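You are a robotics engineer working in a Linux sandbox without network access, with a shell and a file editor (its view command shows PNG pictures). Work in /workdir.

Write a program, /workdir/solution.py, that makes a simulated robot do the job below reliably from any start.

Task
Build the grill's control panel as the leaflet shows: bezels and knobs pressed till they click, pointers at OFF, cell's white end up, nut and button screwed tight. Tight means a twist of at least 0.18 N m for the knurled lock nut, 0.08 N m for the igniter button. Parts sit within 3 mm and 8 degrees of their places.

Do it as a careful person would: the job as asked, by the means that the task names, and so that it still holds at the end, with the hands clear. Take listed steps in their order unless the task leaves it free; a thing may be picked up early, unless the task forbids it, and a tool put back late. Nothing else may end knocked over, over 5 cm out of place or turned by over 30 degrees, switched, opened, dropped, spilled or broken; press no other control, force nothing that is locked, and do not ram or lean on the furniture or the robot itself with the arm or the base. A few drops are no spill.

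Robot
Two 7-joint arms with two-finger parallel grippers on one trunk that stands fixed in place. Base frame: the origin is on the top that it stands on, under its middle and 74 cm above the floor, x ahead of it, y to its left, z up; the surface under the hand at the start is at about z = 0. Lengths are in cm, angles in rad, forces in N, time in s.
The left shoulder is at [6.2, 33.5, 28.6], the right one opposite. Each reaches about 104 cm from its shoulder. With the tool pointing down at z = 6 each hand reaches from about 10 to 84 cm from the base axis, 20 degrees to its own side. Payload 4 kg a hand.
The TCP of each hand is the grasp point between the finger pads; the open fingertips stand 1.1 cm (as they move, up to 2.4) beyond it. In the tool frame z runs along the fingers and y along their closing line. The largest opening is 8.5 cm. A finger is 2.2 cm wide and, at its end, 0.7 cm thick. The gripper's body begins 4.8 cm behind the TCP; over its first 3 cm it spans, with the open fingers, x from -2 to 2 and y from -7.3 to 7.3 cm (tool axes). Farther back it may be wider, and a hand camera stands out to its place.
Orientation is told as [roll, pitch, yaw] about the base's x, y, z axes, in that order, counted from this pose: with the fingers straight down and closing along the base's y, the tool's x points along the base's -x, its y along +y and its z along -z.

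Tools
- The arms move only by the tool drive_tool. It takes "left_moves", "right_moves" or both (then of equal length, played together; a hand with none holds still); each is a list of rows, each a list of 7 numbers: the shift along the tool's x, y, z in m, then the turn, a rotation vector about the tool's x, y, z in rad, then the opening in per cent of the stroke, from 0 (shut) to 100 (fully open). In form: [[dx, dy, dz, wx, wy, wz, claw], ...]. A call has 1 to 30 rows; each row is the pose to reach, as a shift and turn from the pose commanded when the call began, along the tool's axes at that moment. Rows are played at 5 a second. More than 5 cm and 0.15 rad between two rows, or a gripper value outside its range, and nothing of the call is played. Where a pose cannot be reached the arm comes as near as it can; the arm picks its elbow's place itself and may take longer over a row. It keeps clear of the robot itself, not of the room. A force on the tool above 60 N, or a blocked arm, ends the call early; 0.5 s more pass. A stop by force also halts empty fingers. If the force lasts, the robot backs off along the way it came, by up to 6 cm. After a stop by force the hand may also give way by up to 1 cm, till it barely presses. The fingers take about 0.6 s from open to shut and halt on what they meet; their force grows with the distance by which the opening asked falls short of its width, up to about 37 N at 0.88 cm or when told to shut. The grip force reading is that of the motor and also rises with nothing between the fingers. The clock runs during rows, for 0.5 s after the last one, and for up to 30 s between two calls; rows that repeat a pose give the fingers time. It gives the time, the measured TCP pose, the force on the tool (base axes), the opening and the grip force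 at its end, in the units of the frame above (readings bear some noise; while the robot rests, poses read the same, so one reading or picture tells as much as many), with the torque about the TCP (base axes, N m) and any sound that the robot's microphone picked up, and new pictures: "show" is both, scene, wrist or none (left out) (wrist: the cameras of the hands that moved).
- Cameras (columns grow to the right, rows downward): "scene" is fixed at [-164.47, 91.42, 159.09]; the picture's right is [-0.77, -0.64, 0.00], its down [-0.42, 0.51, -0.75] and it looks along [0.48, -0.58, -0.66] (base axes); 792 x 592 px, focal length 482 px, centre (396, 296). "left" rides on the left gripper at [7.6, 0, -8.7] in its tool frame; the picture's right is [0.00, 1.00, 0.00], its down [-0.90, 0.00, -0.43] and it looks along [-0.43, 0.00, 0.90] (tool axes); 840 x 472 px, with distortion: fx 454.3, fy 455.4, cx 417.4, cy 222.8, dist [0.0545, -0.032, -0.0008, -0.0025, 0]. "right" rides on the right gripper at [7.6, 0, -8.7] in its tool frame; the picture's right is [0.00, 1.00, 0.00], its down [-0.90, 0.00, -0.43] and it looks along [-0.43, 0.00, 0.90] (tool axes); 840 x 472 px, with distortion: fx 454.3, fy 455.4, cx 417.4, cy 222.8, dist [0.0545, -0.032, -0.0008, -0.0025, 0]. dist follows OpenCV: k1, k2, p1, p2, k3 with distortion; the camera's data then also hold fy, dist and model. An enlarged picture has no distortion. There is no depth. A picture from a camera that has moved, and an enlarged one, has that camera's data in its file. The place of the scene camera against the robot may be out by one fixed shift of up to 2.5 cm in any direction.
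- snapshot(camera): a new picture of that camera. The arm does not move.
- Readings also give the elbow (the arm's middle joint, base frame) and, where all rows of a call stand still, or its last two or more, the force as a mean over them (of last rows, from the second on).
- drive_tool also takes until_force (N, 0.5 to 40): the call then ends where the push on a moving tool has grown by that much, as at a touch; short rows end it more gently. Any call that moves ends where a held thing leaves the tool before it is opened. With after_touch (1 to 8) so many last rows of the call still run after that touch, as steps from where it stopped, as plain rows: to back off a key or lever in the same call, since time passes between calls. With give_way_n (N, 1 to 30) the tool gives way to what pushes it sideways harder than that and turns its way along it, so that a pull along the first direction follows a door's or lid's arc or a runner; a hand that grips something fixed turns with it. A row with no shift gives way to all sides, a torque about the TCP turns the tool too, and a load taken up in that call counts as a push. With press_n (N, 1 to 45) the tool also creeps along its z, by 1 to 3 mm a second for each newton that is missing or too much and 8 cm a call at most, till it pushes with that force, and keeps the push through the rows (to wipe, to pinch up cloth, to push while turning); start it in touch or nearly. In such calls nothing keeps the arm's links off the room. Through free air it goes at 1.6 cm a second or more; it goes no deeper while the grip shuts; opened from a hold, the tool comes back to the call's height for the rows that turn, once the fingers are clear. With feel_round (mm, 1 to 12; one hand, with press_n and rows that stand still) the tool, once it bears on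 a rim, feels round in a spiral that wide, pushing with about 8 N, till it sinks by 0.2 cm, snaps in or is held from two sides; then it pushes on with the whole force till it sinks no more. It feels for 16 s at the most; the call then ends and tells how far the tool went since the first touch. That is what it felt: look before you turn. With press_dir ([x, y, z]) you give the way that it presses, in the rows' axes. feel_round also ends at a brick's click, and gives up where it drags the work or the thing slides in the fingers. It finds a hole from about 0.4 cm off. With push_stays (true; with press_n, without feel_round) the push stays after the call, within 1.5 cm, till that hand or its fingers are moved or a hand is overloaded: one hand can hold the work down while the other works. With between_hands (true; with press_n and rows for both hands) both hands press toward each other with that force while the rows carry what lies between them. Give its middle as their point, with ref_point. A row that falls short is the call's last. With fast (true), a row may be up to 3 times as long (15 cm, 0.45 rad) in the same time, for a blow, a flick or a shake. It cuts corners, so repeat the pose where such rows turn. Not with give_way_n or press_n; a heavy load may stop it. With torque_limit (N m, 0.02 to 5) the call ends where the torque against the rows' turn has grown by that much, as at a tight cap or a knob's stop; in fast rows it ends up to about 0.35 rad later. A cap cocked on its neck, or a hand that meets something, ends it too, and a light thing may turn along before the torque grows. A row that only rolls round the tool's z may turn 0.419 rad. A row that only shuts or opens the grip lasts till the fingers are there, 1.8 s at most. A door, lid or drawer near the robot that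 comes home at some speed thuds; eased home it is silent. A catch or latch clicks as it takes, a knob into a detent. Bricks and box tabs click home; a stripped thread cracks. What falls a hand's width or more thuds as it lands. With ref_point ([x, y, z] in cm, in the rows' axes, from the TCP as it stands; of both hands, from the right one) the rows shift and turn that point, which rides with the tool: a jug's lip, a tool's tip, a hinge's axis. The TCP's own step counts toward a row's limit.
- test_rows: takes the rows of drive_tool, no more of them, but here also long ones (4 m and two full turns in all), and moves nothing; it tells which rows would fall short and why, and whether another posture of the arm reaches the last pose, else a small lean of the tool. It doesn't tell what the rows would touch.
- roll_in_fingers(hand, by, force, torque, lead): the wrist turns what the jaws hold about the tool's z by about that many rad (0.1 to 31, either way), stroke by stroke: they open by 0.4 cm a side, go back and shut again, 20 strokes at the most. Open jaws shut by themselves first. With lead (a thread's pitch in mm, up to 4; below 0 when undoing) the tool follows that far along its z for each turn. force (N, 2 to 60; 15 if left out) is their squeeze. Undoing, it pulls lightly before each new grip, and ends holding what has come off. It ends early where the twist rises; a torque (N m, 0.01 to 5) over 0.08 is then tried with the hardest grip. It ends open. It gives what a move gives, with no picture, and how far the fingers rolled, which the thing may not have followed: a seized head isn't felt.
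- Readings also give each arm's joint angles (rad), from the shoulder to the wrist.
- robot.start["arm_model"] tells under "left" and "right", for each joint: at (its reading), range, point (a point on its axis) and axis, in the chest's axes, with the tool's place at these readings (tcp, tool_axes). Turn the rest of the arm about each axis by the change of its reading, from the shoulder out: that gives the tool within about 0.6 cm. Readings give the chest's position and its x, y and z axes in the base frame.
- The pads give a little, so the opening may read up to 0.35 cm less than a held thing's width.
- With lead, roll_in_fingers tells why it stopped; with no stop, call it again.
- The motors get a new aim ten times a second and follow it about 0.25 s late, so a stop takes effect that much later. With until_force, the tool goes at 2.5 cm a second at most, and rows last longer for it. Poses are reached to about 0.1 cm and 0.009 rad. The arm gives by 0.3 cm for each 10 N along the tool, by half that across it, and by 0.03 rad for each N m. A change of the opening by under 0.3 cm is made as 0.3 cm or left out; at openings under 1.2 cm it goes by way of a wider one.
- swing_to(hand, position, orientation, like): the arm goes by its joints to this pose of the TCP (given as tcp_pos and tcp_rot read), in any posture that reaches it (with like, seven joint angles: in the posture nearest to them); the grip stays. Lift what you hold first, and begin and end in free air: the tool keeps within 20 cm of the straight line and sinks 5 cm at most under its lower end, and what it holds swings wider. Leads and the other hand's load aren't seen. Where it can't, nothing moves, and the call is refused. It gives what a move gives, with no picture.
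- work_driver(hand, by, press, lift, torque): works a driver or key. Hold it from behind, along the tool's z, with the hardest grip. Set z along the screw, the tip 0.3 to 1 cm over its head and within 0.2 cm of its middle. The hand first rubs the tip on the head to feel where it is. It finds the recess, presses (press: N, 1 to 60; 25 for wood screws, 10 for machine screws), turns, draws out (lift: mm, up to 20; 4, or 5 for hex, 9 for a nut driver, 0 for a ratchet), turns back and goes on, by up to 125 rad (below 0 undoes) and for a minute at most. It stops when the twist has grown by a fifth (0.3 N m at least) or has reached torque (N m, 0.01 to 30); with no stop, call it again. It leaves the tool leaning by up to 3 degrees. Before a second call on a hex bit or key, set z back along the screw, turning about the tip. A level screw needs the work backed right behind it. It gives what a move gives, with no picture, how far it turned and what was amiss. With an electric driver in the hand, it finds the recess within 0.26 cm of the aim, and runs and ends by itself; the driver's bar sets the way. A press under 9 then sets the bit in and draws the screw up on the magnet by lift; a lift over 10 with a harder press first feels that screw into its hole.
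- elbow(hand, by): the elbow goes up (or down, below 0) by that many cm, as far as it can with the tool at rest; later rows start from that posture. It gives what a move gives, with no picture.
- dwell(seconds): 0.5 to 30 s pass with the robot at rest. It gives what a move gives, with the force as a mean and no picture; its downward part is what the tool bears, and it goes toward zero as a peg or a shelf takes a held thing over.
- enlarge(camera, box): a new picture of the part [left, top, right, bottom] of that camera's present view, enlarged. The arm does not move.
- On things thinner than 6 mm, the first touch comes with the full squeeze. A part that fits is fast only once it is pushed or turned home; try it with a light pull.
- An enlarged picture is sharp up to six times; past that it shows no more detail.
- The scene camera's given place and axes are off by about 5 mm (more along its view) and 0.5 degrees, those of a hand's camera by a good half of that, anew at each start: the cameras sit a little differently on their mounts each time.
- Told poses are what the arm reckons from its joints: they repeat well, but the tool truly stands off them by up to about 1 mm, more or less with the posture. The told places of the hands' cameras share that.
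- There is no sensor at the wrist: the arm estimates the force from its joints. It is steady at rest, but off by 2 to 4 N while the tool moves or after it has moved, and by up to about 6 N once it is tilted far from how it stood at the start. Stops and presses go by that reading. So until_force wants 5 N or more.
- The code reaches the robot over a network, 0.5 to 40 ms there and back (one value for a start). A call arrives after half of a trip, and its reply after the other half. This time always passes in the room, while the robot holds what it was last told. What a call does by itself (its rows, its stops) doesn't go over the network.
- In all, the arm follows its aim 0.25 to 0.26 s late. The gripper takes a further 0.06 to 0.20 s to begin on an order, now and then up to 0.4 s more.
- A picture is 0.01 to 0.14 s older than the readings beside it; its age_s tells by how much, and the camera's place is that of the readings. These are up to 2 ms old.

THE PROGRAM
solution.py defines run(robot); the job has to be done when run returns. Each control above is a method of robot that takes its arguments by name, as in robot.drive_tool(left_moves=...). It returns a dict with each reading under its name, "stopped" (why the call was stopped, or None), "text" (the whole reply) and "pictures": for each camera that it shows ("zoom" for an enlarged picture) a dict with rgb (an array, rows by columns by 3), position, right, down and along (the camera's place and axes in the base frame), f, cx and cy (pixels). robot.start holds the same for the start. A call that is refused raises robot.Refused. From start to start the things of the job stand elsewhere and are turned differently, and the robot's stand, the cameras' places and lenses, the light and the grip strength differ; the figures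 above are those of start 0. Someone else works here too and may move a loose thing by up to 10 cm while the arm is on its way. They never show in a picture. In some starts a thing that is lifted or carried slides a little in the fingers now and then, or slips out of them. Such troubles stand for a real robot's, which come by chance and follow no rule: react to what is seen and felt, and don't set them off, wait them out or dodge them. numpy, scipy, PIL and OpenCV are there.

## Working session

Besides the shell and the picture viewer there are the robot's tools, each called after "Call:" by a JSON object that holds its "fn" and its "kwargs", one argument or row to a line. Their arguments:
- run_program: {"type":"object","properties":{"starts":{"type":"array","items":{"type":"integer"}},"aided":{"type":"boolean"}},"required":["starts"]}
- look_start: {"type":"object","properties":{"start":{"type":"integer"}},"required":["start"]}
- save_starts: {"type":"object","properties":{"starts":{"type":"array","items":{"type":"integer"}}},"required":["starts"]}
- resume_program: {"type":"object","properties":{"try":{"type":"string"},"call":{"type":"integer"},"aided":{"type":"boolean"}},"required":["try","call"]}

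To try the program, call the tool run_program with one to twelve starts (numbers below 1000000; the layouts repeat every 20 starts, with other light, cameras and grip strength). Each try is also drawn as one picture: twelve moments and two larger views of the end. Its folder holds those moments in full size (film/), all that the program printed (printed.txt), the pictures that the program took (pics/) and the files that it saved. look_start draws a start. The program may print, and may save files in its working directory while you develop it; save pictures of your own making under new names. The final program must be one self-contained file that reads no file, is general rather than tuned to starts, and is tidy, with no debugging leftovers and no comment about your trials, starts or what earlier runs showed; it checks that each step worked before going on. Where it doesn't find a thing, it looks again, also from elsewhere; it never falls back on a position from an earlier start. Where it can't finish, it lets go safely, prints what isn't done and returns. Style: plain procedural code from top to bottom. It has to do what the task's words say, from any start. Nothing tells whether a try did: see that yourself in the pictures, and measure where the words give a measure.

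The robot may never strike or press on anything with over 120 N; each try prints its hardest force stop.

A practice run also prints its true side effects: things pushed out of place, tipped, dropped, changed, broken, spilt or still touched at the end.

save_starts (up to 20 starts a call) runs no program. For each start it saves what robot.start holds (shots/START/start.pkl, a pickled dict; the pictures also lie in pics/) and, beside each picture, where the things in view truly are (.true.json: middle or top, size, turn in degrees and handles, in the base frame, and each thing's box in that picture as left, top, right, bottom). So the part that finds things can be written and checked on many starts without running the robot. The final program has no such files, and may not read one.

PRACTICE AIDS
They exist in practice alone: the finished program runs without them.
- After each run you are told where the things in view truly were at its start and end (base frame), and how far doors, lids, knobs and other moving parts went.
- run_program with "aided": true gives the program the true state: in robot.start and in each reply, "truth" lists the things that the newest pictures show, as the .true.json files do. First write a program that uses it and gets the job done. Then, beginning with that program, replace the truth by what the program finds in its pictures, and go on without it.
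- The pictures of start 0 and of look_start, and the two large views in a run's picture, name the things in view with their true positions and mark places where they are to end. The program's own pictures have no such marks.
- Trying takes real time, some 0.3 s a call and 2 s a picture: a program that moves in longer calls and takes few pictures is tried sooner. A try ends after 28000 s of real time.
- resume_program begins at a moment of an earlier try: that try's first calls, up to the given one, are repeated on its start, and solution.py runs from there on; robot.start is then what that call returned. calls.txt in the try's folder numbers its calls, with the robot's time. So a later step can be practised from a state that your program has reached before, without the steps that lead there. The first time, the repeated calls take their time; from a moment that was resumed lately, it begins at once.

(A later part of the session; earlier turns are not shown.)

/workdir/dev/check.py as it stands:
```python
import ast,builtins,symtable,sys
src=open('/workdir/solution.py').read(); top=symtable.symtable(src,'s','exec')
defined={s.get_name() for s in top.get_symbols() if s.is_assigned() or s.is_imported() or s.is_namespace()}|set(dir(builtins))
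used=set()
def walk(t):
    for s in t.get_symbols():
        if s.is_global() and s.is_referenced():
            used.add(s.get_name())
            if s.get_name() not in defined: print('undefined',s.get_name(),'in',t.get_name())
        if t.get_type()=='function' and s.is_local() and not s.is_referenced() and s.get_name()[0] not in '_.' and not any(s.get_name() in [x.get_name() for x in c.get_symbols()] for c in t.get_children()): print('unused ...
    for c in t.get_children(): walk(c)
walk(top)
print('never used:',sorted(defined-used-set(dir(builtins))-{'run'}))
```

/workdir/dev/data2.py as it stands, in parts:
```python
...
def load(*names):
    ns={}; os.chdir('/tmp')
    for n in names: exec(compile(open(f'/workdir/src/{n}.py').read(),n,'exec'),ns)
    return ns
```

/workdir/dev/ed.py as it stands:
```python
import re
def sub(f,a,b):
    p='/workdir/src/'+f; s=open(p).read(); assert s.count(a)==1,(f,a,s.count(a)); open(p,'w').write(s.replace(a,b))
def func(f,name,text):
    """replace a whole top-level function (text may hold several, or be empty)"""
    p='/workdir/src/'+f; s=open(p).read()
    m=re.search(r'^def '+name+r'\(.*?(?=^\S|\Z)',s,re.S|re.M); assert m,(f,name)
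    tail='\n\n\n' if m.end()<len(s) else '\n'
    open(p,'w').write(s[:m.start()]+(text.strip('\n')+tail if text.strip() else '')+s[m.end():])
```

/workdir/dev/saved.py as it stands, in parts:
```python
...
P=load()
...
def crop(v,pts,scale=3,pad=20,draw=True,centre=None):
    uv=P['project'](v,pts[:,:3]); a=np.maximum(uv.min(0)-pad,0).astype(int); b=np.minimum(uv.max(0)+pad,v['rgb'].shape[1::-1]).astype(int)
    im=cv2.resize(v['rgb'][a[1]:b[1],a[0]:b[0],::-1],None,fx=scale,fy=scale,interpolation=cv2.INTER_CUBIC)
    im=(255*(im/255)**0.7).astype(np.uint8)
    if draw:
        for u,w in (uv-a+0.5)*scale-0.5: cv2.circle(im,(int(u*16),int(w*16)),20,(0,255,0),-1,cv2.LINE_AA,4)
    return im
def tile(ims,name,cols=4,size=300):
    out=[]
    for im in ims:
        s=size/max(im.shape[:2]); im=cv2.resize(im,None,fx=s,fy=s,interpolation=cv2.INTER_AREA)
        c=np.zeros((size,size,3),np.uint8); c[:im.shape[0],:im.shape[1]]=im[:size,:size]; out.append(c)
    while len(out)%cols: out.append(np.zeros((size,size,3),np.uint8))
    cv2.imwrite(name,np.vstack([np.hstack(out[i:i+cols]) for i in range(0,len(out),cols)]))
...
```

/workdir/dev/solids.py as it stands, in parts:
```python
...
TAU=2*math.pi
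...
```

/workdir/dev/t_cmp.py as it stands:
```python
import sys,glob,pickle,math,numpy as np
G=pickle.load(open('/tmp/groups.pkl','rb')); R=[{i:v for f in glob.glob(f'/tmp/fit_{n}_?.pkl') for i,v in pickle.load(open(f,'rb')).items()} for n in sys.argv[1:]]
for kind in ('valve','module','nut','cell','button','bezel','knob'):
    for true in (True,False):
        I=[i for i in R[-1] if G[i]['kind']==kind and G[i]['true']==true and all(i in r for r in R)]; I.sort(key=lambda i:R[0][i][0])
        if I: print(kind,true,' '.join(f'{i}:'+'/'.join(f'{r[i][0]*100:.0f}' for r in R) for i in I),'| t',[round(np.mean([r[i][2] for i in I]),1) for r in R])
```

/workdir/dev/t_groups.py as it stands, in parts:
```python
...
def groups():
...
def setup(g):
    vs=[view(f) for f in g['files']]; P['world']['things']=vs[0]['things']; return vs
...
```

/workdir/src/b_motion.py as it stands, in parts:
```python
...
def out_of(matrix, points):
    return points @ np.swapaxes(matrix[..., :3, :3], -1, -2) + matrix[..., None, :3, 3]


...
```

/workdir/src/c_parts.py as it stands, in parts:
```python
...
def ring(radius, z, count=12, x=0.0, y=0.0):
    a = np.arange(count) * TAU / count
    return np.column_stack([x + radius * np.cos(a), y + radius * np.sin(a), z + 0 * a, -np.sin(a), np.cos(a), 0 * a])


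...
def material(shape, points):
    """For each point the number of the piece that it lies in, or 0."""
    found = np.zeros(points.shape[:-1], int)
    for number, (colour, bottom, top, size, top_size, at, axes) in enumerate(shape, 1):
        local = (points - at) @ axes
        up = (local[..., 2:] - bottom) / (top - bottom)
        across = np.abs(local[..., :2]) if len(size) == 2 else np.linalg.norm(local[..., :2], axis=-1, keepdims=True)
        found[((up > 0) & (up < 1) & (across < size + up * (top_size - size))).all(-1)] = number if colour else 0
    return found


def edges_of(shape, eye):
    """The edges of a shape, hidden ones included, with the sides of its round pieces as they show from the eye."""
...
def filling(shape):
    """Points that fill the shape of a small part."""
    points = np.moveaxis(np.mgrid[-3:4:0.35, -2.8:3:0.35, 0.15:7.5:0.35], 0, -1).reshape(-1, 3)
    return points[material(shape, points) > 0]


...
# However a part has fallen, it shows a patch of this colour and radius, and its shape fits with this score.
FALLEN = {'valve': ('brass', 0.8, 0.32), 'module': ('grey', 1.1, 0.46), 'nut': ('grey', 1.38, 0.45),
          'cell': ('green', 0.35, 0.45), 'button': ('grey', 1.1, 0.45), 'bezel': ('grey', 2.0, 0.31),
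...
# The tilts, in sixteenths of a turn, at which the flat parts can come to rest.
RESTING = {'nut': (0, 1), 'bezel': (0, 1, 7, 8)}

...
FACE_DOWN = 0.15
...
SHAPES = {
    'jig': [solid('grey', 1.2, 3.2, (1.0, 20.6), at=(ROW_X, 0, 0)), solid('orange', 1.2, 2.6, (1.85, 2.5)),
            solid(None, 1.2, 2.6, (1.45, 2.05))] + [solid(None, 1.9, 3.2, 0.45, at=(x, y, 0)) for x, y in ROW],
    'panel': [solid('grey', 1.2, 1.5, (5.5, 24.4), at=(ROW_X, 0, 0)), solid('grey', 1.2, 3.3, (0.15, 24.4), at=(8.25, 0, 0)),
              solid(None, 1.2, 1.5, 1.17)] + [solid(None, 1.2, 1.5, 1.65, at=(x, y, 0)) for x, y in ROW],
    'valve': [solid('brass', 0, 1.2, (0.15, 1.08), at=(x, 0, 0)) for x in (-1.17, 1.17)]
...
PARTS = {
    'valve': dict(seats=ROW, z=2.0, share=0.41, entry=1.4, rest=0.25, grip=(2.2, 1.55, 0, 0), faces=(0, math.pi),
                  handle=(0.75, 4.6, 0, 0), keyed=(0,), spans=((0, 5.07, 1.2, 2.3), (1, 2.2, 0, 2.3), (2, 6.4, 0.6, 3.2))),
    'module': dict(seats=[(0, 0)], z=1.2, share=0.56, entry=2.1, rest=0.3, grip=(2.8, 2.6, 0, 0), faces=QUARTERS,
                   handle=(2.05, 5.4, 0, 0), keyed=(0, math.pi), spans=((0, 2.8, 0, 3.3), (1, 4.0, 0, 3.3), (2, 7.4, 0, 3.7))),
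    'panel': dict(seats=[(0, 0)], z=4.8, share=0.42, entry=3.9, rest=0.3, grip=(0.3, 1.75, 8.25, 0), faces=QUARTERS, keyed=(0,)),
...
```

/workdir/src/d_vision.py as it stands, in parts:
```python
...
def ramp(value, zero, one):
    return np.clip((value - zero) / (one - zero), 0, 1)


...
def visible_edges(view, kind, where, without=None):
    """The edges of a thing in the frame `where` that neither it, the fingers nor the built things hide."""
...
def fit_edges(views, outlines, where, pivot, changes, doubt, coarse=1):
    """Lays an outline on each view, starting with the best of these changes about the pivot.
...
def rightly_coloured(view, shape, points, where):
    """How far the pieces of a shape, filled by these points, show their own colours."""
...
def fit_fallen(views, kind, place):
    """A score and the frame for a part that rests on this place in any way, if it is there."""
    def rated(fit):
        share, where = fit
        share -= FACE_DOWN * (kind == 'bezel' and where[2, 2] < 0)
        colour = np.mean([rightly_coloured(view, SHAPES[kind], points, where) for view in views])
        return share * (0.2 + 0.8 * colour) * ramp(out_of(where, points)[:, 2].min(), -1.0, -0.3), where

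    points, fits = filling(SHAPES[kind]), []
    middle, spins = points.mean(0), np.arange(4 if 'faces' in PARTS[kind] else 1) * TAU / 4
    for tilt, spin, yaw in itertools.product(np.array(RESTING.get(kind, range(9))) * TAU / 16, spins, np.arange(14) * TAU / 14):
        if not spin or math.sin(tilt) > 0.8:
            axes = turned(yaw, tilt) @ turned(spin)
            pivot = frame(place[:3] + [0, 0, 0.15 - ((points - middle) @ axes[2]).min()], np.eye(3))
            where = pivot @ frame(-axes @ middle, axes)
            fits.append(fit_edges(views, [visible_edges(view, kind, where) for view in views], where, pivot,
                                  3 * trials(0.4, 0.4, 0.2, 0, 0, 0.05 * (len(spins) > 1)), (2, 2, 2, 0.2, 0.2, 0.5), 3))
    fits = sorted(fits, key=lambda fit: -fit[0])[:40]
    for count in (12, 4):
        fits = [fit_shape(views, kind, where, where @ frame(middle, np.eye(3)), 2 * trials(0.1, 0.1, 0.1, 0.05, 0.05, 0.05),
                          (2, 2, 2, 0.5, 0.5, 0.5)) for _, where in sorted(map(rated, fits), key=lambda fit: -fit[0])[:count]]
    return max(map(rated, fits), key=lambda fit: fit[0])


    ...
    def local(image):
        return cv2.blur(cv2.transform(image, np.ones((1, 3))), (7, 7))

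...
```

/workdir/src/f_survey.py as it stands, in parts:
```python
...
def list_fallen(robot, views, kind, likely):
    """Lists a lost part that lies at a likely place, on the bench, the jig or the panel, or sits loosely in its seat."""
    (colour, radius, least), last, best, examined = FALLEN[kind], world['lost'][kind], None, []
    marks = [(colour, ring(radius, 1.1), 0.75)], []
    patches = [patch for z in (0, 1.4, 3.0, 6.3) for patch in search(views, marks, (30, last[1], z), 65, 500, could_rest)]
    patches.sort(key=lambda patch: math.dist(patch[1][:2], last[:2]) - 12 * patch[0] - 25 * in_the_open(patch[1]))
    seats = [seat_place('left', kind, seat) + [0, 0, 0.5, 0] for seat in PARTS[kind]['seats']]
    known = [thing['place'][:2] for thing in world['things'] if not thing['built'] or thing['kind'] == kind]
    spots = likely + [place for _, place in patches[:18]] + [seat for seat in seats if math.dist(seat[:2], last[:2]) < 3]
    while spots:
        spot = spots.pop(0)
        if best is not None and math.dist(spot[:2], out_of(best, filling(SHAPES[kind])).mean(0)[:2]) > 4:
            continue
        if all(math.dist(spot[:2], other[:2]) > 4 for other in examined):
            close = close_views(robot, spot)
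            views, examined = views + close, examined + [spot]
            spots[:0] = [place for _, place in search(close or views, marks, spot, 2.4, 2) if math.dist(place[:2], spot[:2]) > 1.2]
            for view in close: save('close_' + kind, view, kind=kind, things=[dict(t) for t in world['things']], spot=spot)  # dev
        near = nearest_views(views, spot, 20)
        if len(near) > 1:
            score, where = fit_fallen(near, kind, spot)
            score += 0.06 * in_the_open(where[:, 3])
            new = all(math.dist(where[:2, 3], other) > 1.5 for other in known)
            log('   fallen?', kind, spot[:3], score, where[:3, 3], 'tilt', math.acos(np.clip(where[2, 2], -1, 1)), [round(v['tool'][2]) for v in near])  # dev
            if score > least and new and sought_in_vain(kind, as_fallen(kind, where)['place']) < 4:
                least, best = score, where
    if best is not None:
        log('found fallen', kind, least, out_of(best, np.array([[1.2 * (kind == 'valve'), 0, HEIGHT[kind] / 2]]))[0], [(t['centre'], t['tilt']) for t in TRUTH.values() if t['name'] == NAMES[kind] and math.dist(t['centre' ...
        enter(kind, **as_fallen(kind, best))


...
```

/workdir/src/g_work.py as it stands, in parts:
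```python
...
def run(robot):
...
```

```bash
cd /workdir && python3 dev/t_cmp.py old | cut -c1-700; cat > /tmp/prof.py <<'E'
import sys; sys.path.insert(0,'/workdir/dev')
from t_groups import *
import cProfile,pstats
G=groups()
for i in (23,124,128,132,79,54,83,72,27,45,20,65,125,18,126,2,129,22,21,39,4): print(i,G[i]['files'][0][14:],G[i]['at'],G[i]['old'])
g=G[124]; vs=setup(g)
cProfile.run("P['fit_fallen'](vs,g['kind'],np.array([*g['at'],0]))",'/tmp/p.out'); pstats.Stats('/tmp/p.out').sort_stats('cumtime').print_stats(16)
E
OMP_NUM_THREADS=1 python3 /tmp/prof.py | cut -c1-150; sed -n '/^def sample/,/^def hues/p;/^def project/,/^def shown/p' src/d_vision.py | head -70
```

```text
valve True 23:16 124:21 128:21 132:31 8:35 43:35 44:37 119:37 40:37 131:37 30:38 16:38 100:38 89:38 55:39 28:39 101:39 25:39 10:39 50:39 66:40 52:40 56:40 135:40 136:40 134:41 46:41 99:41 47:41 34:41 59:41 5:41 0:41 130:42 17:42 24:42 6:42 69:43 137:43 70:44 49:44 51:46 1:46 9:46 33:47 68:49 29:50 133:50 37:53 38:54 85:54 67:55 36:56 107:57 13:57 35:57 127:58 84:58 108:60 | t [np.float64(26.2)]
valve False 19:16 7:17 3:20 45:33 20:36 65:41 125:42 18:43 126:43 2:44 129:45 22:46 21:47 39:47 4:49 | t [np.float64(24.5)]
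module True 79:25 54:31 83:34 72:35 27:38 26:44 15:48 112:57 62:57 31:60 61:63 14:63 12:64 64:65 48:65 82:66 57:66 73:66 41:67 42:67 32:68 58:69 63:69 11:70 75:70 53:73 | t [np.float64(25.5)]
module False 81:19 76:19 77:20 74:23 78:28 60:32 80:34 | t [np.float64(26.5)]
cell True 122:57 86:58 88:61 118:63 87:65 115:65 111:67 110:67 71:68 117:69 123:70 104:70 116:72 121:72 103:73 102:74 105:74 | t [np.float64(7.4)]
bezel True 142:6 139:10 143:10 138:41 113:43 120:49 106:55 92:57 91:58 95:59 94:61 | t [np.float64(8.4)]
bezel False 96:11 145:13 141:16 140:18 144:20 98:21 97:25 90:26 93:27 146:44 | t [np.float64(5.6)]
knob True 114:39 109:43 | t [np.float64(14.0)]
23 027_start2/v209_close_valve.pkl [23.32  0.4   0.  ] 0.229
124 038_start92/v021_close_valve.pkl [48.23  22.038  0.   ] 0.33
128 038_start92/v080_close_valve.pkl [48.23  22.038  0.   ] 0.33
132 038_start92/v220_close_valve.pkl [33.15 -3.7   0.  ] 0.566
79 029_start78/v085_close_module.pkl [53.2   1.55  0.  ] 0.288
54 028_start14/v104_close_module.pkl [39.32   5.226  1.4  ] 0.335
83 029_start78/v144_close_module.pkl [51.721  8.815  0.   ] 0.783
72 029_start78/v027_close_module.pkl [29.2   6.07  0.  ] 0.749
27 027_start2/v309_close_module.pkl [ 36.804 -11.775   0.   ] 0.466
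45 028_start13/v068_close_valve.pkl [28.78  22.192  1.4  ] 0.409
20 027_start2/v088_close_valve.pkl [  8.35 -11.36   1.4 ] 0.375
65 028_start9/v019_close_valve.pkl [31.624  2.401  3.   ] 0.368
125 038_start92/v027_close_valve.pkl [24.   22.53  3.  ] 0.429
18 027_start2/v082_close_valve.pkl [28.9  -7.26  1.4 ] 0.466
126 038_start92/v033_close_valve.pkl [24.167 12.863  1.4  ] 0.491
2 027_start0/v034_close_valve.pkl [31.541 22.583  3.   ] 0.46
129 038_start92/v098_close_valve.pkl [24.1  -4.17  1.4 ] 0.45
22 027_start2/v136_close_valve.pkl [ 31.626 -34.699   3.   ] 0.459
21 027_start2/v093_close_valve.pkl [ 28.9  -17.61   3.  ] 0.46
39 028_start0/v021_close_valve.pkl [31.517 22.451  3.   ] 0.473
4 027_start0/v040_close_valve.pkl [31.553 32.502  3.   ] 0.416
Sun Jan  3 06:01:24 2027    /tmp/p.out

         4170031 function calls (4170028 primitive calls) in 25.633 seconds

   Ordered by: cumulative time
   List reduced from 199 to 16 due to restriction <16>

   ncalls  tottime  percall  cumtime  percall filename:lineno(function)
        1    0.000    0.000   25.633   25.633 {built-in method builtins.exec}
        1    0.000    0.000   25.633   25.633 <string>:1(<module>)
        1    0.209    0.209   25.633   25.633 /workdir/src/d_vision.py:283(fit_fallen)
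      284    0.637    0.002   14.818    0.052 /workdir/src/d_vision.py:182(fit_edges)
      852    0.336    0.000    9.575    0.011 /workdir/src/d_vision.py:157(visible_edges)
     2725    3.767    0.001    7.670    0.003 /workdir/src/c_parts.py:33(material)
     6736    1.164    0.000    7.564    0.001 /workdir/src/d_vision.py:189(pixels)
    38799    5.555    0.000    5.555    0.000 {method 'reduce' of 'numpy.ufunc' objects}
    22080    3.704    0.000    4.168    0.000 /workdir/src/d_vision.py:61(project)
     5794    0.041    0.000    2.300    0.000 /workdir/src/d_vision.py:81(sample)
      852    0.293    0.000    1.881    0.002 /workdir/src/c_parts.py:44(edges_of)
       16    0.001    0.000    1.860    0.116 /workdir/src/d_vision.py:218(fit_shape)
     5794    1.770    0.000    1.770    0.000 {remap}
    21568    1.579    0.000    1.618    0.000 /workdir/src/b_motion.py:32(out_of)
      852    0.676    0.001    1.243    0.001 /workdir/src/d_vision.py:142(edge_hits)


def project(view, points, mount=None):
    position, axes = camera(view, mount)
    seen = (points - position) @ axes
    depth = np.maximum(seen[..., 2], 1e-3)
    x, y = seen[..., 0] / depth, seen[..., 1] / depth
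    k1, k2, p1, p2 = view['dist'][:4]
    r2 = np.minimum(x * x + y * y, 2.0)
    gain = 1 + k1 * r2 + k2 * r2 * r2
    x, y = x * gain + 2 * p1 * x * y + p2 * (r2 + 2 * x * x), y * gain + p1 * (r2 + 2 * y * y) + 2 * p2 * x * y
    return np.stack([view['cx'] + view['f'] * x, view['cy'] + view['fy'] * y], -1)


def shown(view, pixels):
def sample(image, pixels):
    flat = pixels.reshape(-1, 2).astype(np.float32)
    grid = np.resize(flat, (len(flat) // 1024 + 1, 1024, 2))
    values = cv2.remap(image, grid, None, cv2.INTER_LINEAR, borderMode=cv2.BORDER_REPLICATE)
    return values.reshape(-1, *image.shape[2:])[:len(flat)].reshape(pixels.shape[:-1] + image.shape[2:])


def spread(points, places):
    """The points of a thing for each of its places (x, y, z, yaw)."""
    x, y, z, yaw = np.moveaxis(np.asarray(places, float), -1, 0)[..., None]
    c, s = np.cos(yaw), np.sin(yaw)
    return np.stack([x + c * points[:, 0] - s * points[:, 1], y + s * points[:, 0] + c * points[:, 1], z + points[:, 2]], -1)


def likeness(views, marks, places):
    """From 0 to 1, how well each place shows the marks, in the two views that show them best."""
    scores, whole = np.zeros((len(views), len(places)), np.float32), np.zeros(len(places))
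    for view, score in zip(views, scores):
        alive = np.flatnonzero(shown(view, project(view, places[:, :3] + [0, 0, marks[0][1][0, 2]])))
        whole[alive] += shown(view, project(view, spread(ring(2, 2, 4), places[alive]))).all(1)
        product = np.ones(len(alive))
        for colour, points, enough in marks:
            pixels = project(view, spread(points, places[alive]))
            visible = shown(view, pixels)
            share = (sample(colours(view)[colour], pixels) * visible).sum(1) / np.maximum(visible.sum(1), 0.5 * len(points))
            product = product * np.minimum(share / 255 / enough, 1) * (0.9 + 0.1 * share / 255)
            alive, product = alive[product > 0.02], product[product > 0.02]
        score[alive] = product ** (2 / len(marks))
    return np.maximum(np.sort(scores, 0)[-2:].mean(0), 0.8 * scores.max(0) * (whole == 1))


def lattice(half, step, turns=(0.0,)):
    axis = np.arange(-half, half + step / 2, step)
    return np.stack(np.meshgrid(axis, axis, 0.0, turns, indexing='ij'), -1).reshape(-1, 4)


def search(views, marks, middle, half, count, allowed=lambda place: True):
    """The likeliest places of a thing with these marks in a square round middle, best first, each with its likeness."""
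    round_marks, turned_marks = marks
    places = lattice(half, 0.3) + [*middle[:3], 0.0]
    scores = np.concatenate([likeness(views, round_marks, some) for some in np.array_split(places, len(places) // 20000 + 1)])
    places, scores = places[scores > 0.25], scores[scores > 0.25]
    steps = [(lattice(0.9, 0.3, np.arange(0, TAU, 0.07)), 1.0), (lattice(0.3, 0.1, np.arange(-4, 5) * 0.03), 0.98)]
    found = []
    while len(found) < count and scores.any():
        place = places[scores.argmax()]
        scores[np.linalg.norm(places[:, :2] - place[:2], axis=1) < 2.5] = 0
        if allowed(place):
            for shifts, share in steps if turned_marks else [(lattice(0.6, 0.1), 0.98)]:
                near = likeness(views, round_marks + turned_marks, place + shifts)
                place = place + (shifts[near.argmax()] if share == 1 else shifts[near >= share * near.max()].mean(0))
            found.append((float(near.max()), place))
    return sorted(found, key=lambda item: -item[0])


def softened(view):
    if 'soft' not in view:
```

```bash
cd /workdir && cat > /tmp/vis.py <<'E'
import sys; sys.path.insert(0,'/workdir/dev')
from t_groups import *
G=groups(); R={i:v for f in glob.glob('/tmp/fit_old_?.pkl') for i,v in pickle.load(open(f,'rb')).items()}
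out={}
for i,g in enumerate(G):
    vs=setup(g); s,w,_=R[i]
    r=np.mean([len(P['visible_edges'](v,g['kind'],w))/len(P['edges_of'](P['SHAPES'][g['kind']],P['into'](w,v['position']))) for v in vs])
    out.setdefault((g['kind'],g['true']),[]).append((round(r,2),i,round(s,2)))
for k,v in out.items(): print(k,[(float(a),b,float(c)) for a,b,c in sorted(v)[:8]],sorted(v)[-1][0])
E
python3 /tmp/vis.py; sed -n '/^def edge_hits/,/^def visible_edges/p' src/d_vision.py
```

```text
('valve', True) [(0.46, 23, 0.16), (0.54, 1, 0.46), (0.54, 33, 0.47), (0.55, 8, 0.35), (0.55, 29, 0.5), (0.55, 51, 0.46), (0.55, 67, 0.55), (0.55, 70, 0.44)] 0.61
('valve', False) [(0.36, 3, 0.2), (0.38, 19, 0.16), (0.47, 45, 0.33), (0.49, 4, 0.49), (0.49, 7, 0.17), (0.54, 22, 0.46), (0.54, 39, 0.47), (0.54, 125, 0.42)] 0.58
('module', True) [(0.35, 79, 0.25), (0.4, 72, 0.35), (0.44, 48, 0.65), (0.45, 15, 0.48), (0.47, 11, 0.7), (0.47, 75, 0.7), (0.47, 82, 0.66), (0.48, 27, 0.38)] 0.62
('module', False) [(0.44, 60, 0.32), (0.46, 78, 0.28), (0.47, 76, 0.19), (0.47, 77, 0.2), (0.48, 80, 0.34), (0.48, 81, 0.19), (0.49, 74, 0.23)] 0.49
('cell', True) [(0.59, 122, 0.57), (0.62, 104, 0.7), (0.64, 87, 0.65), (0.64, 102, 0.74), (0.64, 103, 0.73), (0.64, 118, 0.63), (0.65, 86, 0.58), (0.65, 110, 0.67)] 0.68
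('bezel', False) [(0.02, 97, 0.25), (0.03, 146, 0.44), (0.07, 144, 0.2), (0.09, 90, 0.26), (0.12, 93, 0.27), (0.15, 96, 0.11), (0.18, 141, 0.16), (0.19, 98, 0.21)] 0.21
('bezel', True) [(0.37, 142, 0.06), (0.41, 138, 0.41), (0.43, 91, 0.58), (0.43, 92, 0.57), (0.43, 94, 0.61), (0.43, 95, 0.59), (0.43, 106, 0.55), (0.43, 113, 0.43)] 0.64
('knob', True) [(0.53, 114, 0.39), (0.55, 109, 0.43)] 0.55
def edge_hits(image, pixels, across, span):
    """For each pixel the nearest strong edge within span pixels across its outline, and how clear an edge that is."""
    offsets, along = np.arange(-math.ceil(span) - 2, math.ceil(span) + 2.1, 0.5), across[:, None, ::-1] * [-1, 1]
    lines = [sample(image, pixels[:, None] + offsets[:, None] * across[:, None] + k * along) for k in (-1.5, 0, 1.5)]
    profile = sum(lines) / 3
    slope = np.linalg.norm(profile[:, 4:] - profile[:, :-4], axis=2)
    before, at, after, offsets = slope[:, :-2], slope[:, 1:-1], slope[:, 2:], offsets[3:-3]
    peaks = at * (at >= before) * (at >= after)
    best = np.arange(len(pixels)), np.argmax(peaks * np.exp(-(offsets / span) ** 2), 1)
    bend = np.minimum(before - 2 * at + after, -1e-9)
    offset = offsets[best[1]] + 0.25 * np.clip((before - after)[best] / bend[best], -1, 1)
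    askew = np.linalg.norm(lines[2] - lines[0], axis=2)[:, 3:-3][best]
    return pixels + offset[:, None] * across, peaks[best] ** 2 / (peaks[best] ** 2 + askew ** 2 + 0.02 ** 2)


def visible_edges(view, kind, where, without=None):
```

```bash
cd /workdir && cat > /tmp/e2.py <<'E'
import sys; sys.path.insert(0,'/workdir/dev')
from ed import *
sub('c_parts.py',"""        local = (points - at) @ axes
        up = (local[..., 2:] - bottom) / (top - bottom)
        across = np.abs(local[..., :2]) if len(size) == 2 else np.linalg.norm(local[..., :2], axis=-1, keepdims=True)
        found[((up > 0) & (up < 1) & (across < size + up * (top_size - size))).all(-1)] = number if colour else 0
    return found
""","""        x, y, z = axes.T @ (points - at).reshape(-1, 3).T
        half = size[:, None] + np.outer(top_size - size, (z - bottom) / (top - bottom))
        within = (np.abs(x) < half[0]) & (np.abs(y) < half[1]) if len(size) == 2 else x * x + y * y < half[0] ** 2
        found[within & (z > bottom) & (z < top)] = number if colour else 0
    return found.reshape(points.shape[:-1])
""")
sub('c_parts.py',"    found = np.zeros(points.shape[:-1], int)\n","    found = np.zeros(points.size // 3, int)\n")
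sub('c_parts.py',"RESTING = {'nut': (0, 1), 'bezel': (0, 1, 7, 8)}","RESTING = {'nut': (0, 1, 4), 'bezel': (0, 1, 4, 7, 8)}")
sub('d_vision.py',"""        share -= FACE_DOWN * (kind == 'bezel' and where[2, 2] < 0)
        colour = np.mean([rightly_coloured(view, SHAPES[kind], points, where) for view in views])
        return share * (0.2 + 0.8 * colour) * ramp(out_of(where, points)[:, 2].min(), -1.0, -0.3), where
""","""        share -= FACE_DOWN * (kind == 'bezel' and where[2, 2] < -0.5)
        colour = np.mean([rightly_coloured(view, SHAPES[kind], points, where) for view in views])
        in_sight = np.mean([len(visible_edges(view, kind, where)) for view in views]) / len(edges_of(SHAPES[kind], np.ones(3)))
        return share * (0.2 + 0.8 * colour) * ramp(in_sight, 0.08, 0.25) * ramp(out_of(where, points)[:, 2].min(), -1.0, -0.3), where
""")
sub('d_vision.py',"np.arange(4 if 'faces' in PARTS[kind] else 1) * TAU / 4","np.arange(8 if 'faces' in PARTS[kind] else 1) * TAU / 8")
sub('d_vision.py',"fits.append(fit_edges(views, [visible_edges(view, kind, where) for view in views], where, pivot,","fits.append(fit_edges(views, [visible_edges(view, kind, where)[::2] for view in views], where, pivot,")
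E
python3 /tmp/e2.py; export OMP_NUM_THREADS=1; cat > /tmp/one.py <<'E'
import sys; sys.path.insert(0,'/workdir/dev')
from t_groups import *
G=groups()
for i in map(int,sys.argv[1:]):
    g=G[i]; vs=setup(g); t=time.time(); s,w=P['fit_fallen'](vs,g['kind'],np.array([*g['at'],0]))
    print(i,g['kind'],g['at'],round(s,2),w[:3,3].round(1),'up',w[2,:3].round(2),round(time.time()-t),flush=True)
E
(python3 /tmp/one.py 124 128 132 8 43 44 119 40 131 & python3 /tmp/one.py 142 139 143 138 146 113 120 79 54 83 72 27; wait)
```

```text
142 bezel [ 37.683 -13.698   0.   ] 0.13 [ 37.3 -13.2   2.5] up [-1.    0.    0.01] 5
139 bezel [ 46.3  -15.41   0.  ] 0.43 [ 46.2 -14.8   2.6] up [-1.   -0.04 -0.01] 5
143 bezel [ 46.3  -15.41   0.  ] 0.41 [ 46.2 -14.7   2.7] up [-0.98 -0.18 -0.  ] 5
138 bezel [ 37.683 -13.698   0.   ] 0.42 [ 38.2 -14.    1.9] up [-0.05 -0.26 -0.96] 5
124 valve [48.23  22.038  0.   ] 0.44 [48.2 23.9  1.7] up [-0.52 -0.81  0.27] 22
146 bezel [33.109 10.285  0.   ] 0.0 [32.1 10.8  0.6] up [-0.15 -0.12  0.98] 3
113 bezel [33.831  6.801  0.   ] 0.43 [34.4  7.4  1.4] up [ 0.03 -0.05 -1.  ] 5
120 bezel [ 47.2  -22.41   0.  ] 0.25 [ 48.4 -24.2   0.8] up [-0.36  0.28  0.89] 6
128 valve [48.23  22.038  0.   ] 0.46 [48.2 23.9  1.6] up [-0.52 -0.81  0.27] 21
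79 module [53.2   1.55  0.  ] 0.28 [54.5  0.3  8.3] up [ 0.05  0.09 -0.99] 18
132 valve [33.15 -3.7   0.  ] 0.47 [32.6 -6.8  1.6] up [ 0.53  0.85 -0.01] 21
54 module [39.32   5.226  1.4  ] 0.31 [39.2  6.   2. ] up [-0.37 -0.01  0.93] 19
8 valve [40.156 29.443  0.   ] 0.35 [39.8 28.2  1.3] up [-0.15  0.99 -0.  ] 20
83 module [51.721  8.815  0.   ] 0.34 [52.1 10.7  1.1] up [ 1.   -0.01  0.04] 18
43 valve [33.955 51.108  0.   ] 0.35 [36.4 51.4  1.1] up [0.   1.   0.02] 18
72 module [29.2   6.07  0.  ] 0.35 [28.2  7.1  2. ] up [ 0.01  1.   -0.01] 16
44 valve [21.447 83.459  0.   ] 0.4 [21.4 81.1  1.1] up [-0.01  1.    0.  ] 20
27 module [ 36.804 -11.775   0.   ] 0.7 [38.2 -8.6  2.2] up [-0.86  0.52  0.  ] 18
119 valve [49.641 -4.116  1.4  ] 0.37 [48.4 -6.   2.9] up [ 0.35 -0.94 -0.04] 21
40 valve [41.51  22.389  1.4  ] 0.38 [41.2 20.4  2.6] up [-0.01 -1.    0.01] 22
131 valve [45.528 32.642  0.   ] 0.37 [45.6 35.   1.1] up [ 0.   -1.    0.03] 21
```

```bash
cd /workdir && cat > /tmp/show.py <<'E'
import sys; sys.path.insert(0,'/workdir/dev')
from t_groups import *
G=groups(); R={i:v for f in glob.glob(f'/tmp/fit_{sys.argv[1]}_?.pkl') for i,v in pickle.load(open(f,'rb')).items()}; ims=[]
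for i in map(int,sys.argv[2:]):
    g=G[i]; vs=setup(g); s,w,_=R[i]; k=g['kind']; pts=P['filling'](P['SHAPES'][k])
    share,_=P['fit_edges'](vs,[P['visible_edges'](v,k,w) for v in vs],w,w,np.zeros((1,6)),(.01,)*6)
    print(i,k,round(s,2),'share',round(share,2),'colour',[round(P['rightly_coloured'](v,P['SHAPES'][k],pts,w),2) for v in vs],w[:3,3].round(1),w[2,:3].round(2))
    v=vs[0]; e=P['visible_edges'](v,k,w)
    im=crop(v,P['out_of'](w,e[:,:3]),3,25); cv2.putText(im,str(i),(2,30),0,1.1,(255,255,0),2); ims.append(im)
tile(ims,'/tmp/g.png',4,330)
E
python3 /tmp/show.py old 120 8 43 44 20 45 65 3 54 83 72 79
```

```text
120 bezel 0.49 share 0.67 colour [np.float64(0.97), np.float64(1.0), np.float64(0.94)] [ 48.5 -24.3   1.3] [-0.03 -0.01 -1.  ]
8 valve 0.35 share 0.37 colour [np.float64(0.91), np.float64(0.85), np.float64(0.93)] [39.8 28.2  1.3] [-0.15  0.99 -0.  ]
43 valve 0.35 share 0.36 colour [np.float64(0.98), np.float64(0.96), np.float64(0.98)] [36.4 51.4  1.1] [0.   1.   0.02]
44 valve 0.37 share 0.38 colour [np.float64(0.96), np.float64(0.98), np.float64(0.88)] [21.4 81.1  1.1] [ 0.01  1.   -0.01]
20 valve 0.36 share 0.4 colour [np.float64(0.9), np.float64(0.83)] [  8.2 -10.4   0.2] [-0.01 -0.07  1.  ]
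45 valve 0.33 share 0.38 colour [np.float64(0.82), np.float64(0.84), np.float64(0.86)] [29.9 22.5  6.6] [ 0.03 -0.03 -1.  ]
65 valve 0.41 share 0.49 colour [np.float64(0.88), np.float64(0.76), np.float64(0.7)] [30.1  2.4  2. ] [ 0.02 -0.01  1.  ]
3 valve 0.2 share 0.32 colour [np.float64(0.51), np.float64(0.53), np.float64(0.53)] [30.1 25.6  2.1] [ 0.11 -0.99 -0.1 ]
54 module 0.31 share 0.36 colour [np.float64(0.97), np.float64(0.97), np.float64(0.98)] [39.   8.7  3.4] [ 0.02 -1.   -0.04]
83 module 0.34 share 0.39 colour [np.float64(0.87), np.float64(0.84), np.float64(0.82)] [52.1 10.7  1.1] [-1.    0.01  0.04]
72 module 0.35 share 0.43 colour [np.float64(0.84), np.float64(0.83), np.float64(0.88)] [28.2  7.1  2. ] [ 0.01  1.   -0.02]
79 module 0.25 share 0.3 colour [np.float64(0.73), np.float64(0.55), np.float64(0.73)] [52.2  0.5  7.9] [ 0.17 -0.03 -0.98]
```

View /tmp/g.png

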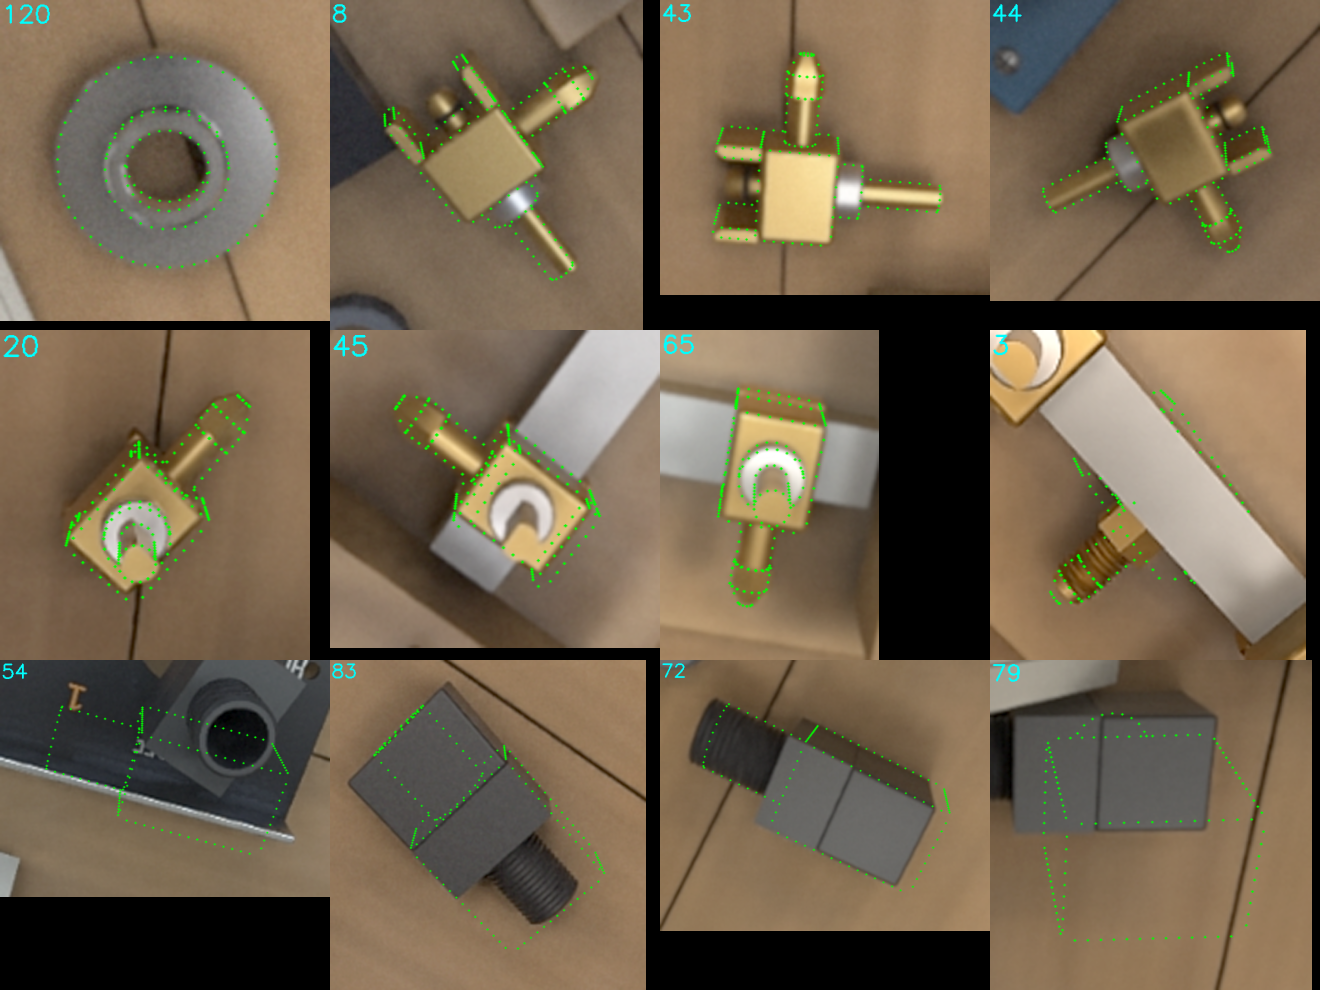

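```bash
cd /workdir && cat > /tmp/e3.py <<'E'
import sys; sys.path.insert(0,'/workdir/dev')
from ed import *
sub('c_parts.py',"'valve': ('brass', 0.8, 0.32)","'valve': ('brass', 0.8, 0.29)")
sub('f_survey.py',"""            new = all(math.dist(where[:2, 3], other) > 1.5 for other in known)
""","""            new = all(np.linalg.norm(out_of(where, core)[:, :2] - other, axis=1).min() > 1.5 for other in known)
""")
sub('f_survey.py',"math.dist(spot[:2], out_of(best, filling(SHAPES[kind])).mean(0)[:2]) > 4:","math.dist(spot[:2], out_of(best, core)[1, :2]) > 4:")
sub('f_survey.py',"""    marks = [(colour, ring(radius, 1.1), 0.75)], []
""","""    marks, core = ([(colour, ring(radius, 1.1), 0.75)], []), np.outer([0, 1], filling(SHAPES[kind]).mean(0))
""")
E
python3 /tmp/e3.py; python3 dev/resume.py 038_start93 1509 2
```

```text
1712 lines
try 038_start93 call 819 world /workdir/runs/038_start93/w01508.6.pkl
```

Call:
{"fn": "resume_program", "kwargs": {
  "try": "038_start93",
  "call": 819
}}

```text
start 93: the program ran to its end; ended at 1761 s after 144 calls; force stops 0; side effects: none; picture: runs/039_start93/film.png
truly, at the start (base frame, cm): control panel middle [43.9, 3.5, 1.7], turned -91.0 degrees; gas valve middle [52.2, 39.3, 3.2], turned 4.0 degrees; gas valve middle [17.0, 45.5, 3.2], turned 138.0 degrees; gas valve middle [25.2, 40.4, 3.2], turned -48.0 degrees; gas valve middle [43.7, 53.2, 3.2], turned -34.0 degrees; igniter module middle [10.9, 1.8, 3.7], turned 8.0 degrees; igniter cell middle [40.7, 30.0, 2.5], turned -7.0 degrees; knob bezel middle [18.3, -27.1, 0.7], turned -56.0 degrees; control knob middle [23.2, -45.3, 1.6], turned 41.0 degrees; knob bezel middle [33.7, -31.9, 0.7], turned -106.0 degrees; control knob middle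 [23.1, -36.7, 1.6], turned -110.0 degrees; knob bezel middle [44.9, -37.4, 0.7], turned -22.0 degrees; control knob middle [37.0, -44.4, 1.6], turned 80.0 degrees; knob bezel middle [56.0, -23.4, 0.7], turned 36.0 degrees; control knob middle [54.4, -40.1, 1.6], turned 169.0 degrees; knurled lock nut middle [57.6, 34.0, 0.5], turned 23.0 degrees
truly, at the end (base frame, cm): control panel middle [30.0, 4.0, 6.5], turned -90.0 degrees; gas valve middle [31.2, -14.6, 5.2], turned -90.0 degrees; gas valve middle [31.2, -4.6, 5.2], turned -90.0 degrees; knob bezel middle [29.9, -14.5, 6.6], turned 4.0 degrees; control knob middle [23.2, -45.3, 1.6], turned 41.0 degrees; knob bezel middle [30.0, 22.5, 6.6], turned -45.0 degrees; control knob middle [23.1, -36.7, 1.6], turned -110.0 degrees; knob bezel middle [30.0, 12.5, 6.6], turned 24.0 degrees; control knob middle [37.0, -44.4, 1.6], turned 80.0 degrees; knob bezel middle [30.0, -4.5, 6.6], turned 135.0 degrees; control knob middle [54.4, -40.1, 1.6], turned 169.0 degrees; rub tin middle [7.5, -65.5, 0.8], turned -6.0 degrees; smoking chips carton middle [21.5, -66.0, 0.8], turned 5.0 degrees; leaflet middle [64.4, 7.9, 13.3], turned -89.0 degrees
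```

```bash
cd /workdir && cut -c1-170 runs/039_start93/log.txt | head -40; python3 build.py --final; cp solution.py /tmp/final_try.py; python3 dev/check.py; awk 'length>135' solution.py | wc -l; awk '{print length}' solution.py | sort -n | tail -3; wc -l solution.py; cat build.py
```

```text
[1509] choose bezel (2.9, -8.5) right at [46.012, -15.01, 0.0, 3.015] yaw 3.015 pitch 0 w 5.7 cost 0.028  end [29.883, -4.477, 8.419, 2.88, 0.0]
[1513]   sight bezel None [0.333, 0.151] False
[1516]   truth []
[1622]    fallen? bezel [46.5, -14.01, 0.0] 0.456 [46.19, -14.743, 2.705] tilt 1.579 [18, 18, 18]
[1622] found fallen bezel 0.456 [46.256, -14.096, 2.7] []
[1644] choose bezel (2.9, -8.5) left at [46.342, -13.251, 1.193, 1.469] yaw 1.469 pitch 1.1 w 5.7 cost -42.451 relay end [45.769, 2.136, 2.384, 1.309, -0.479]
[1649]   sight fallen 0.46 [0.073, -0.124, 0.002] []
[1657]   grip 5.8 44.1 [-0.065, 0.015, -0.049, -0.0, 0.001] [0.5, -2.0, -0.5]
[1663]   held [-0.05, 0.011, -0.006] 0.001 -0.0 [0.463, 0.551]
[1670]   put down [-0.023, -0.052, 0.053, -0.002, 0.0]
[1677] choose bezel (2.9, -8.5) left at [45.992, 2.969, 0.0, 1.313] yaw 1.313 pitch 0 w 5.7 cost 0.026  end [30.06, -4.581, 8.419, 0.785, 0.0]
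[1680]   sight bezel [45.974, 2.768, -0.0, 1.313] [1.0, 0.414] 
[1689]   grip 5.8 43.6 [0.036, -0.058, 0.031, -0.001, -0.009] [1.1, -1.1, -1.2]
[1693]   held [0.012, -0.024, -0.004] 0.0 -0.0 [0.485, 0.539]
[1701]   lowered [-0.019, -0.001, 0.144, 0.0, 0.007] [-0.8, -0.6, 0.1]
[1703] heard: snap
[1703]   press 14 [0.0, 0.03, -0.16, 0.0, 0.0]
[1705]   seated bezel 0.404 [-0.018, -0.011, -0.0, -0.0] 
[1715] choose bezel (2.9, -18.5) left at [18.027, -27.071, 0.0, 0.0] yaw 2.88 pitch 0 w 5.7 cost 3.049  end [30.058, -14.581, 8.419, 3.927, 0.0]
[1720]   sight bezel [18.403, -27.181, 0.0, -0.0] [1.0, 0.491] 
[1729]   grip 5.64 44.2 [-0.003, -0.029, -0.039, 0.005, 0.002] [-0.2, -2.1, -0.5]
[1733]   held [-0.065, 0.034, -0.005] 0.0 0.0 [0.527, 0.537]
[1742]   lowered [0.007, -0.021, 0.125, -0.001, 0.006] [-0.1, 0.8, 0.8]
[1744]   press 14 [0.02, -0.04, -0.06, -0.0, -0.002]
[1745]   press 22 [0.02, -0.04, -0.1, -0.001, -0.004]
[1754]   on top -0.083
[1756] heard: snap
[1756]   press top 30 -0.573
[1761]   seated bezel 0.425 [0.01, 0.082, -0.0, 0.0] 
[1761] END 0 left
1649 lines
unused short in rows_to
unused why in swing
unused z in oblong
unused count in oblong
unused a in oblong
unused b in oblong
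unused graze in edges_of
unused half_x in slab
unused half_y in slab
unused top in slab
unused place in lambda
unused image in edge_hits
unused along in edge_hits
unused without in visible_edges
unused tip in visible_edges
unused middle in fit_edges
unused changes in pixels
unused along in pixels
unused kind in fit_shape
unused without in fit_shape
unused pixels in rightly_coloured
unused without in obstacles
unused why in in_reach
unused hand in stations
unused points in misses
unused known in map_bench
unused kind in loose
unused place in nearest_views
unused apart in nearest_views
unused turn in close_views
unused shift in survey
unused posts in seat_poses
unused above in seat_poses
unused seat in seat_costs
unused loads in seat_costs
unused grip in spare_poses
unused thing in forget
unused place in view_across
never used: []
5
138
139
141
1649 solution.py
import sys, glob, ast
text = ''.join(open(f).read() for f in sorted(glob.glob('/workdir/src/[a-z]_*.py')))
if '--final' in sys.argv:
    text = ''.join(l for l in text.splitlines(True) if not l.rstrip().endswith('# dev'))
    import re; text = re.sub(r'\n{4,}', '\n\n\n', text)
ast.parse(text)
open('/workdir/solution.py', 'w').write(text)
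print(len(text.splitlines()), 'lines')
```

```bash
cd /workdir && sed -n '1,60p' src/d_vision.py; sed -n '72,80p;128,141p' src/d_vision.py; sed -n '/^def fit_place/,/^def rightly/p' src/d_vision.py
```

```text
# ---------------------------------------------------------------- the pictures

def ramp(value, zero, one):
    return np.clip((value - zero) / (one - zero), 0, 1)


def hues(rgb):
    """Red over green, green over blue, and brightness, all as logarithms."""
    logs = np.log(cv2.GaussianBlur(rgb.astype(np.float32), (0, 0), 0.7) + 4)
    return np.dstack([logs[..., 0] - logs[..., 1], logs[..., 1] - logs[..., 2], logs.mean(2)])


def wood_hue(views):
    """The bench's colour as this camera shows it: the commonest brown in its pictures."""
    seen = np.concatenate([hues(view['rgb'])[:280:4, ::4].reshape(-1, 3) for view in views])
    brown = seen[(seen[:, 0] > 0.12) & (seen[:, 1] > 0.22) & (seen[:, 2] > 3.4)]
    hue = np.median(brown, 0)
    for _ in range(3):
        hue = np.median(brown[np.abs(brown - hue)[:, :2].max(1) < 0.08], 0)
    return hue


def colours(view):
    """How much each pixel looks like each material, judged against the bench's wood."""
    if 'colours' not in view:
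        a, b, light = np.moveaxis(hues(view['rgb']) - world['wood'][view['hand']], 2, 0)
        bleached, reddish = -1.35 * a - 1.89 * b, 0.81 * a - 0.58 * b
        grey = ramp(bleached, 0.3, 0.6) * ramp(np.abs(reddish), 0.18, 0.09)
        green = ramp(reddish, -0.12, -0.22) * ramp(a, -0.18, -0.3)
        maps = {'grey': grey, 'white': grey * ramp(light, -0.3, 0.1), 'green': green,
                'plain': ramp(bleached, 0.6, 0.3) * ramp(np.abs(reddish), 0.25, 0.12),
                'wood': ramp(np.abs(bleached), 0.6, 0.3) * ramp(np.abs(reddish), 0.11, 0.06),
                'brass': ramp(reddish, -0.04, -0.1) * ramp(bleached, 0.75, 0.4) * (1 - green),
                'pale': ramp(bleached, 0.0, 0.5), 'orange': ramp(reddish, 0.04, 0.13), 'red': ramp(reddish, 0.3, 0.5),
                'dark': ramp(light, -0.1, -0.5), 'undark': ramp(light, -1.2, -0.6),
                'black': ramp(light, -0.8, -1.4)}
        view['colours'] = {name: (255 * image).astype(np.uint8) for name, image in maps.items()}
    return view['colours']


def as_view(picture, hand, tool, opening):
    view = {name: picture[name] for name in ('rgb', 'f', 'fy', 'cx', 'cy', 'dist')}
    return dict(view, hand=hand, tool=tool, opening=opening, position=np.array(picture['position'], float),
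                axes=np.column_stack([picture['right'], picture['down'], picture['along']]).astype(float))


def look(robot, hand):
    picture = note(robot.snapshot(camera=hand))['pictures'][hand]
    TRUTH.update({(t['name'], tuple(t['centre'])): t for t in world['now'].get('truth', [])})  # dev
    return as_view(picture, hand, measured(hand), reading(hand, 'opening'))


def camera(view, mount=None):
    """The camera's place and axes, corrected by how it was found to sit on its mount."""
    mount = world['mount'][view['hand']] if mount is None else mount
    return view['position'] + view['axes'] @ mount[:3], view['axes'] @ Rotation.from_rotvec(mount[3:6]).as_matrix()



def shown(view, pixels):
    """Whether these pixels lie in the picture and clear of the fingers."""
    u, v = pixels[..., 0], pixels[..., 1]
    height, width = view['rgb'].shape[:2]
    free = (v < view['cy'] + 34 + 3 * view['opening']) | (np.abs(u - view['cx']) < 16 * view['opening'])
    return free & (u > 2) & (u < width - 3) & (v > 2) & (v < height - 3)


        if allowed(place):
            for shifts, share in steps if turned_marks else [(lattice(0.6, 0.1), 0.98)]:
                near = likeness(views, round_marks + turned_marks, place + shifts)
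                place = place + (shifts[near.argmax()] if share == 1 else shifts[near >= share * near.max()].mean(0))
            found.append((float(near.max()), place))
    return sorted(found, key=lambda item: -item[0])


def softened(view):
    if 'soft' not in view:
        view['soft'] = cv2.GaussianBlur(np.sqrt(view['rgb'].astype(np.float32) / 255 + 0.01), (0, 0), 0.7)
    return view['soft']


def fit_place(view, kind, place, half, without=None):
    """The place within half of this one at which a thing's edges fit the picture best, and their share that does."""
    where, turn = place_frame(place), 0.25 * ('faces' in PARTS[kind])
    share, where = fit_shape([view], kind, where, where, trials(half, half, 0, 0, 0, turn), (2, 2, 0, 0, 0, turn), without)
    turn = pointer_turn(view, where) if kind == 'knob' else 0.0
    return (0.0, place) if turn is None else (share, place_of(where) + [0, 0, 0, turn])


def measure(view, kind, guess, handled):
    """The exact place of the thing that one close view shows near guess, or None."""
    likeness, place = (search([view], MARKS[kind], guess, 2.1, 1) + [(0.0, guess)])[0]
    starts = [guess] + [place + [0, 0, 0, turn] for turn in (np.arange(0, TAU, 0.5) if kind == 'valve' else [0])]
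    fits = [fit_place(view, kind, start, 0.5 if 'faces' in PARTS[kind] else 1.2) for start in starts]
    share, place = max(fits, key=lambda fit: fit[0] + 0.07 * (fit is fits[0]))
    view['last'] = (likeness, share)  # dev
    # A part that has been handled may lean, and then looks much as if it stood.
    least = PARTS[kind]['share'] if handled else 0.24 if likeness > 0.5 else 0.36
    if kind == 'bezel':
        over = place_frame(place) @ frame([0, 0, 1.28], turned(0, math.pi))
        least = max(least, fit_shape([view], kind, over, over, trials(0.6, 0.6, 0, 0, 0, 0), (2, 2, 0, 0, 0, 0))[0] - FACE_DOWN)
    return place if share > least else None


def rightly_coloured(view, shape, points, where):
```

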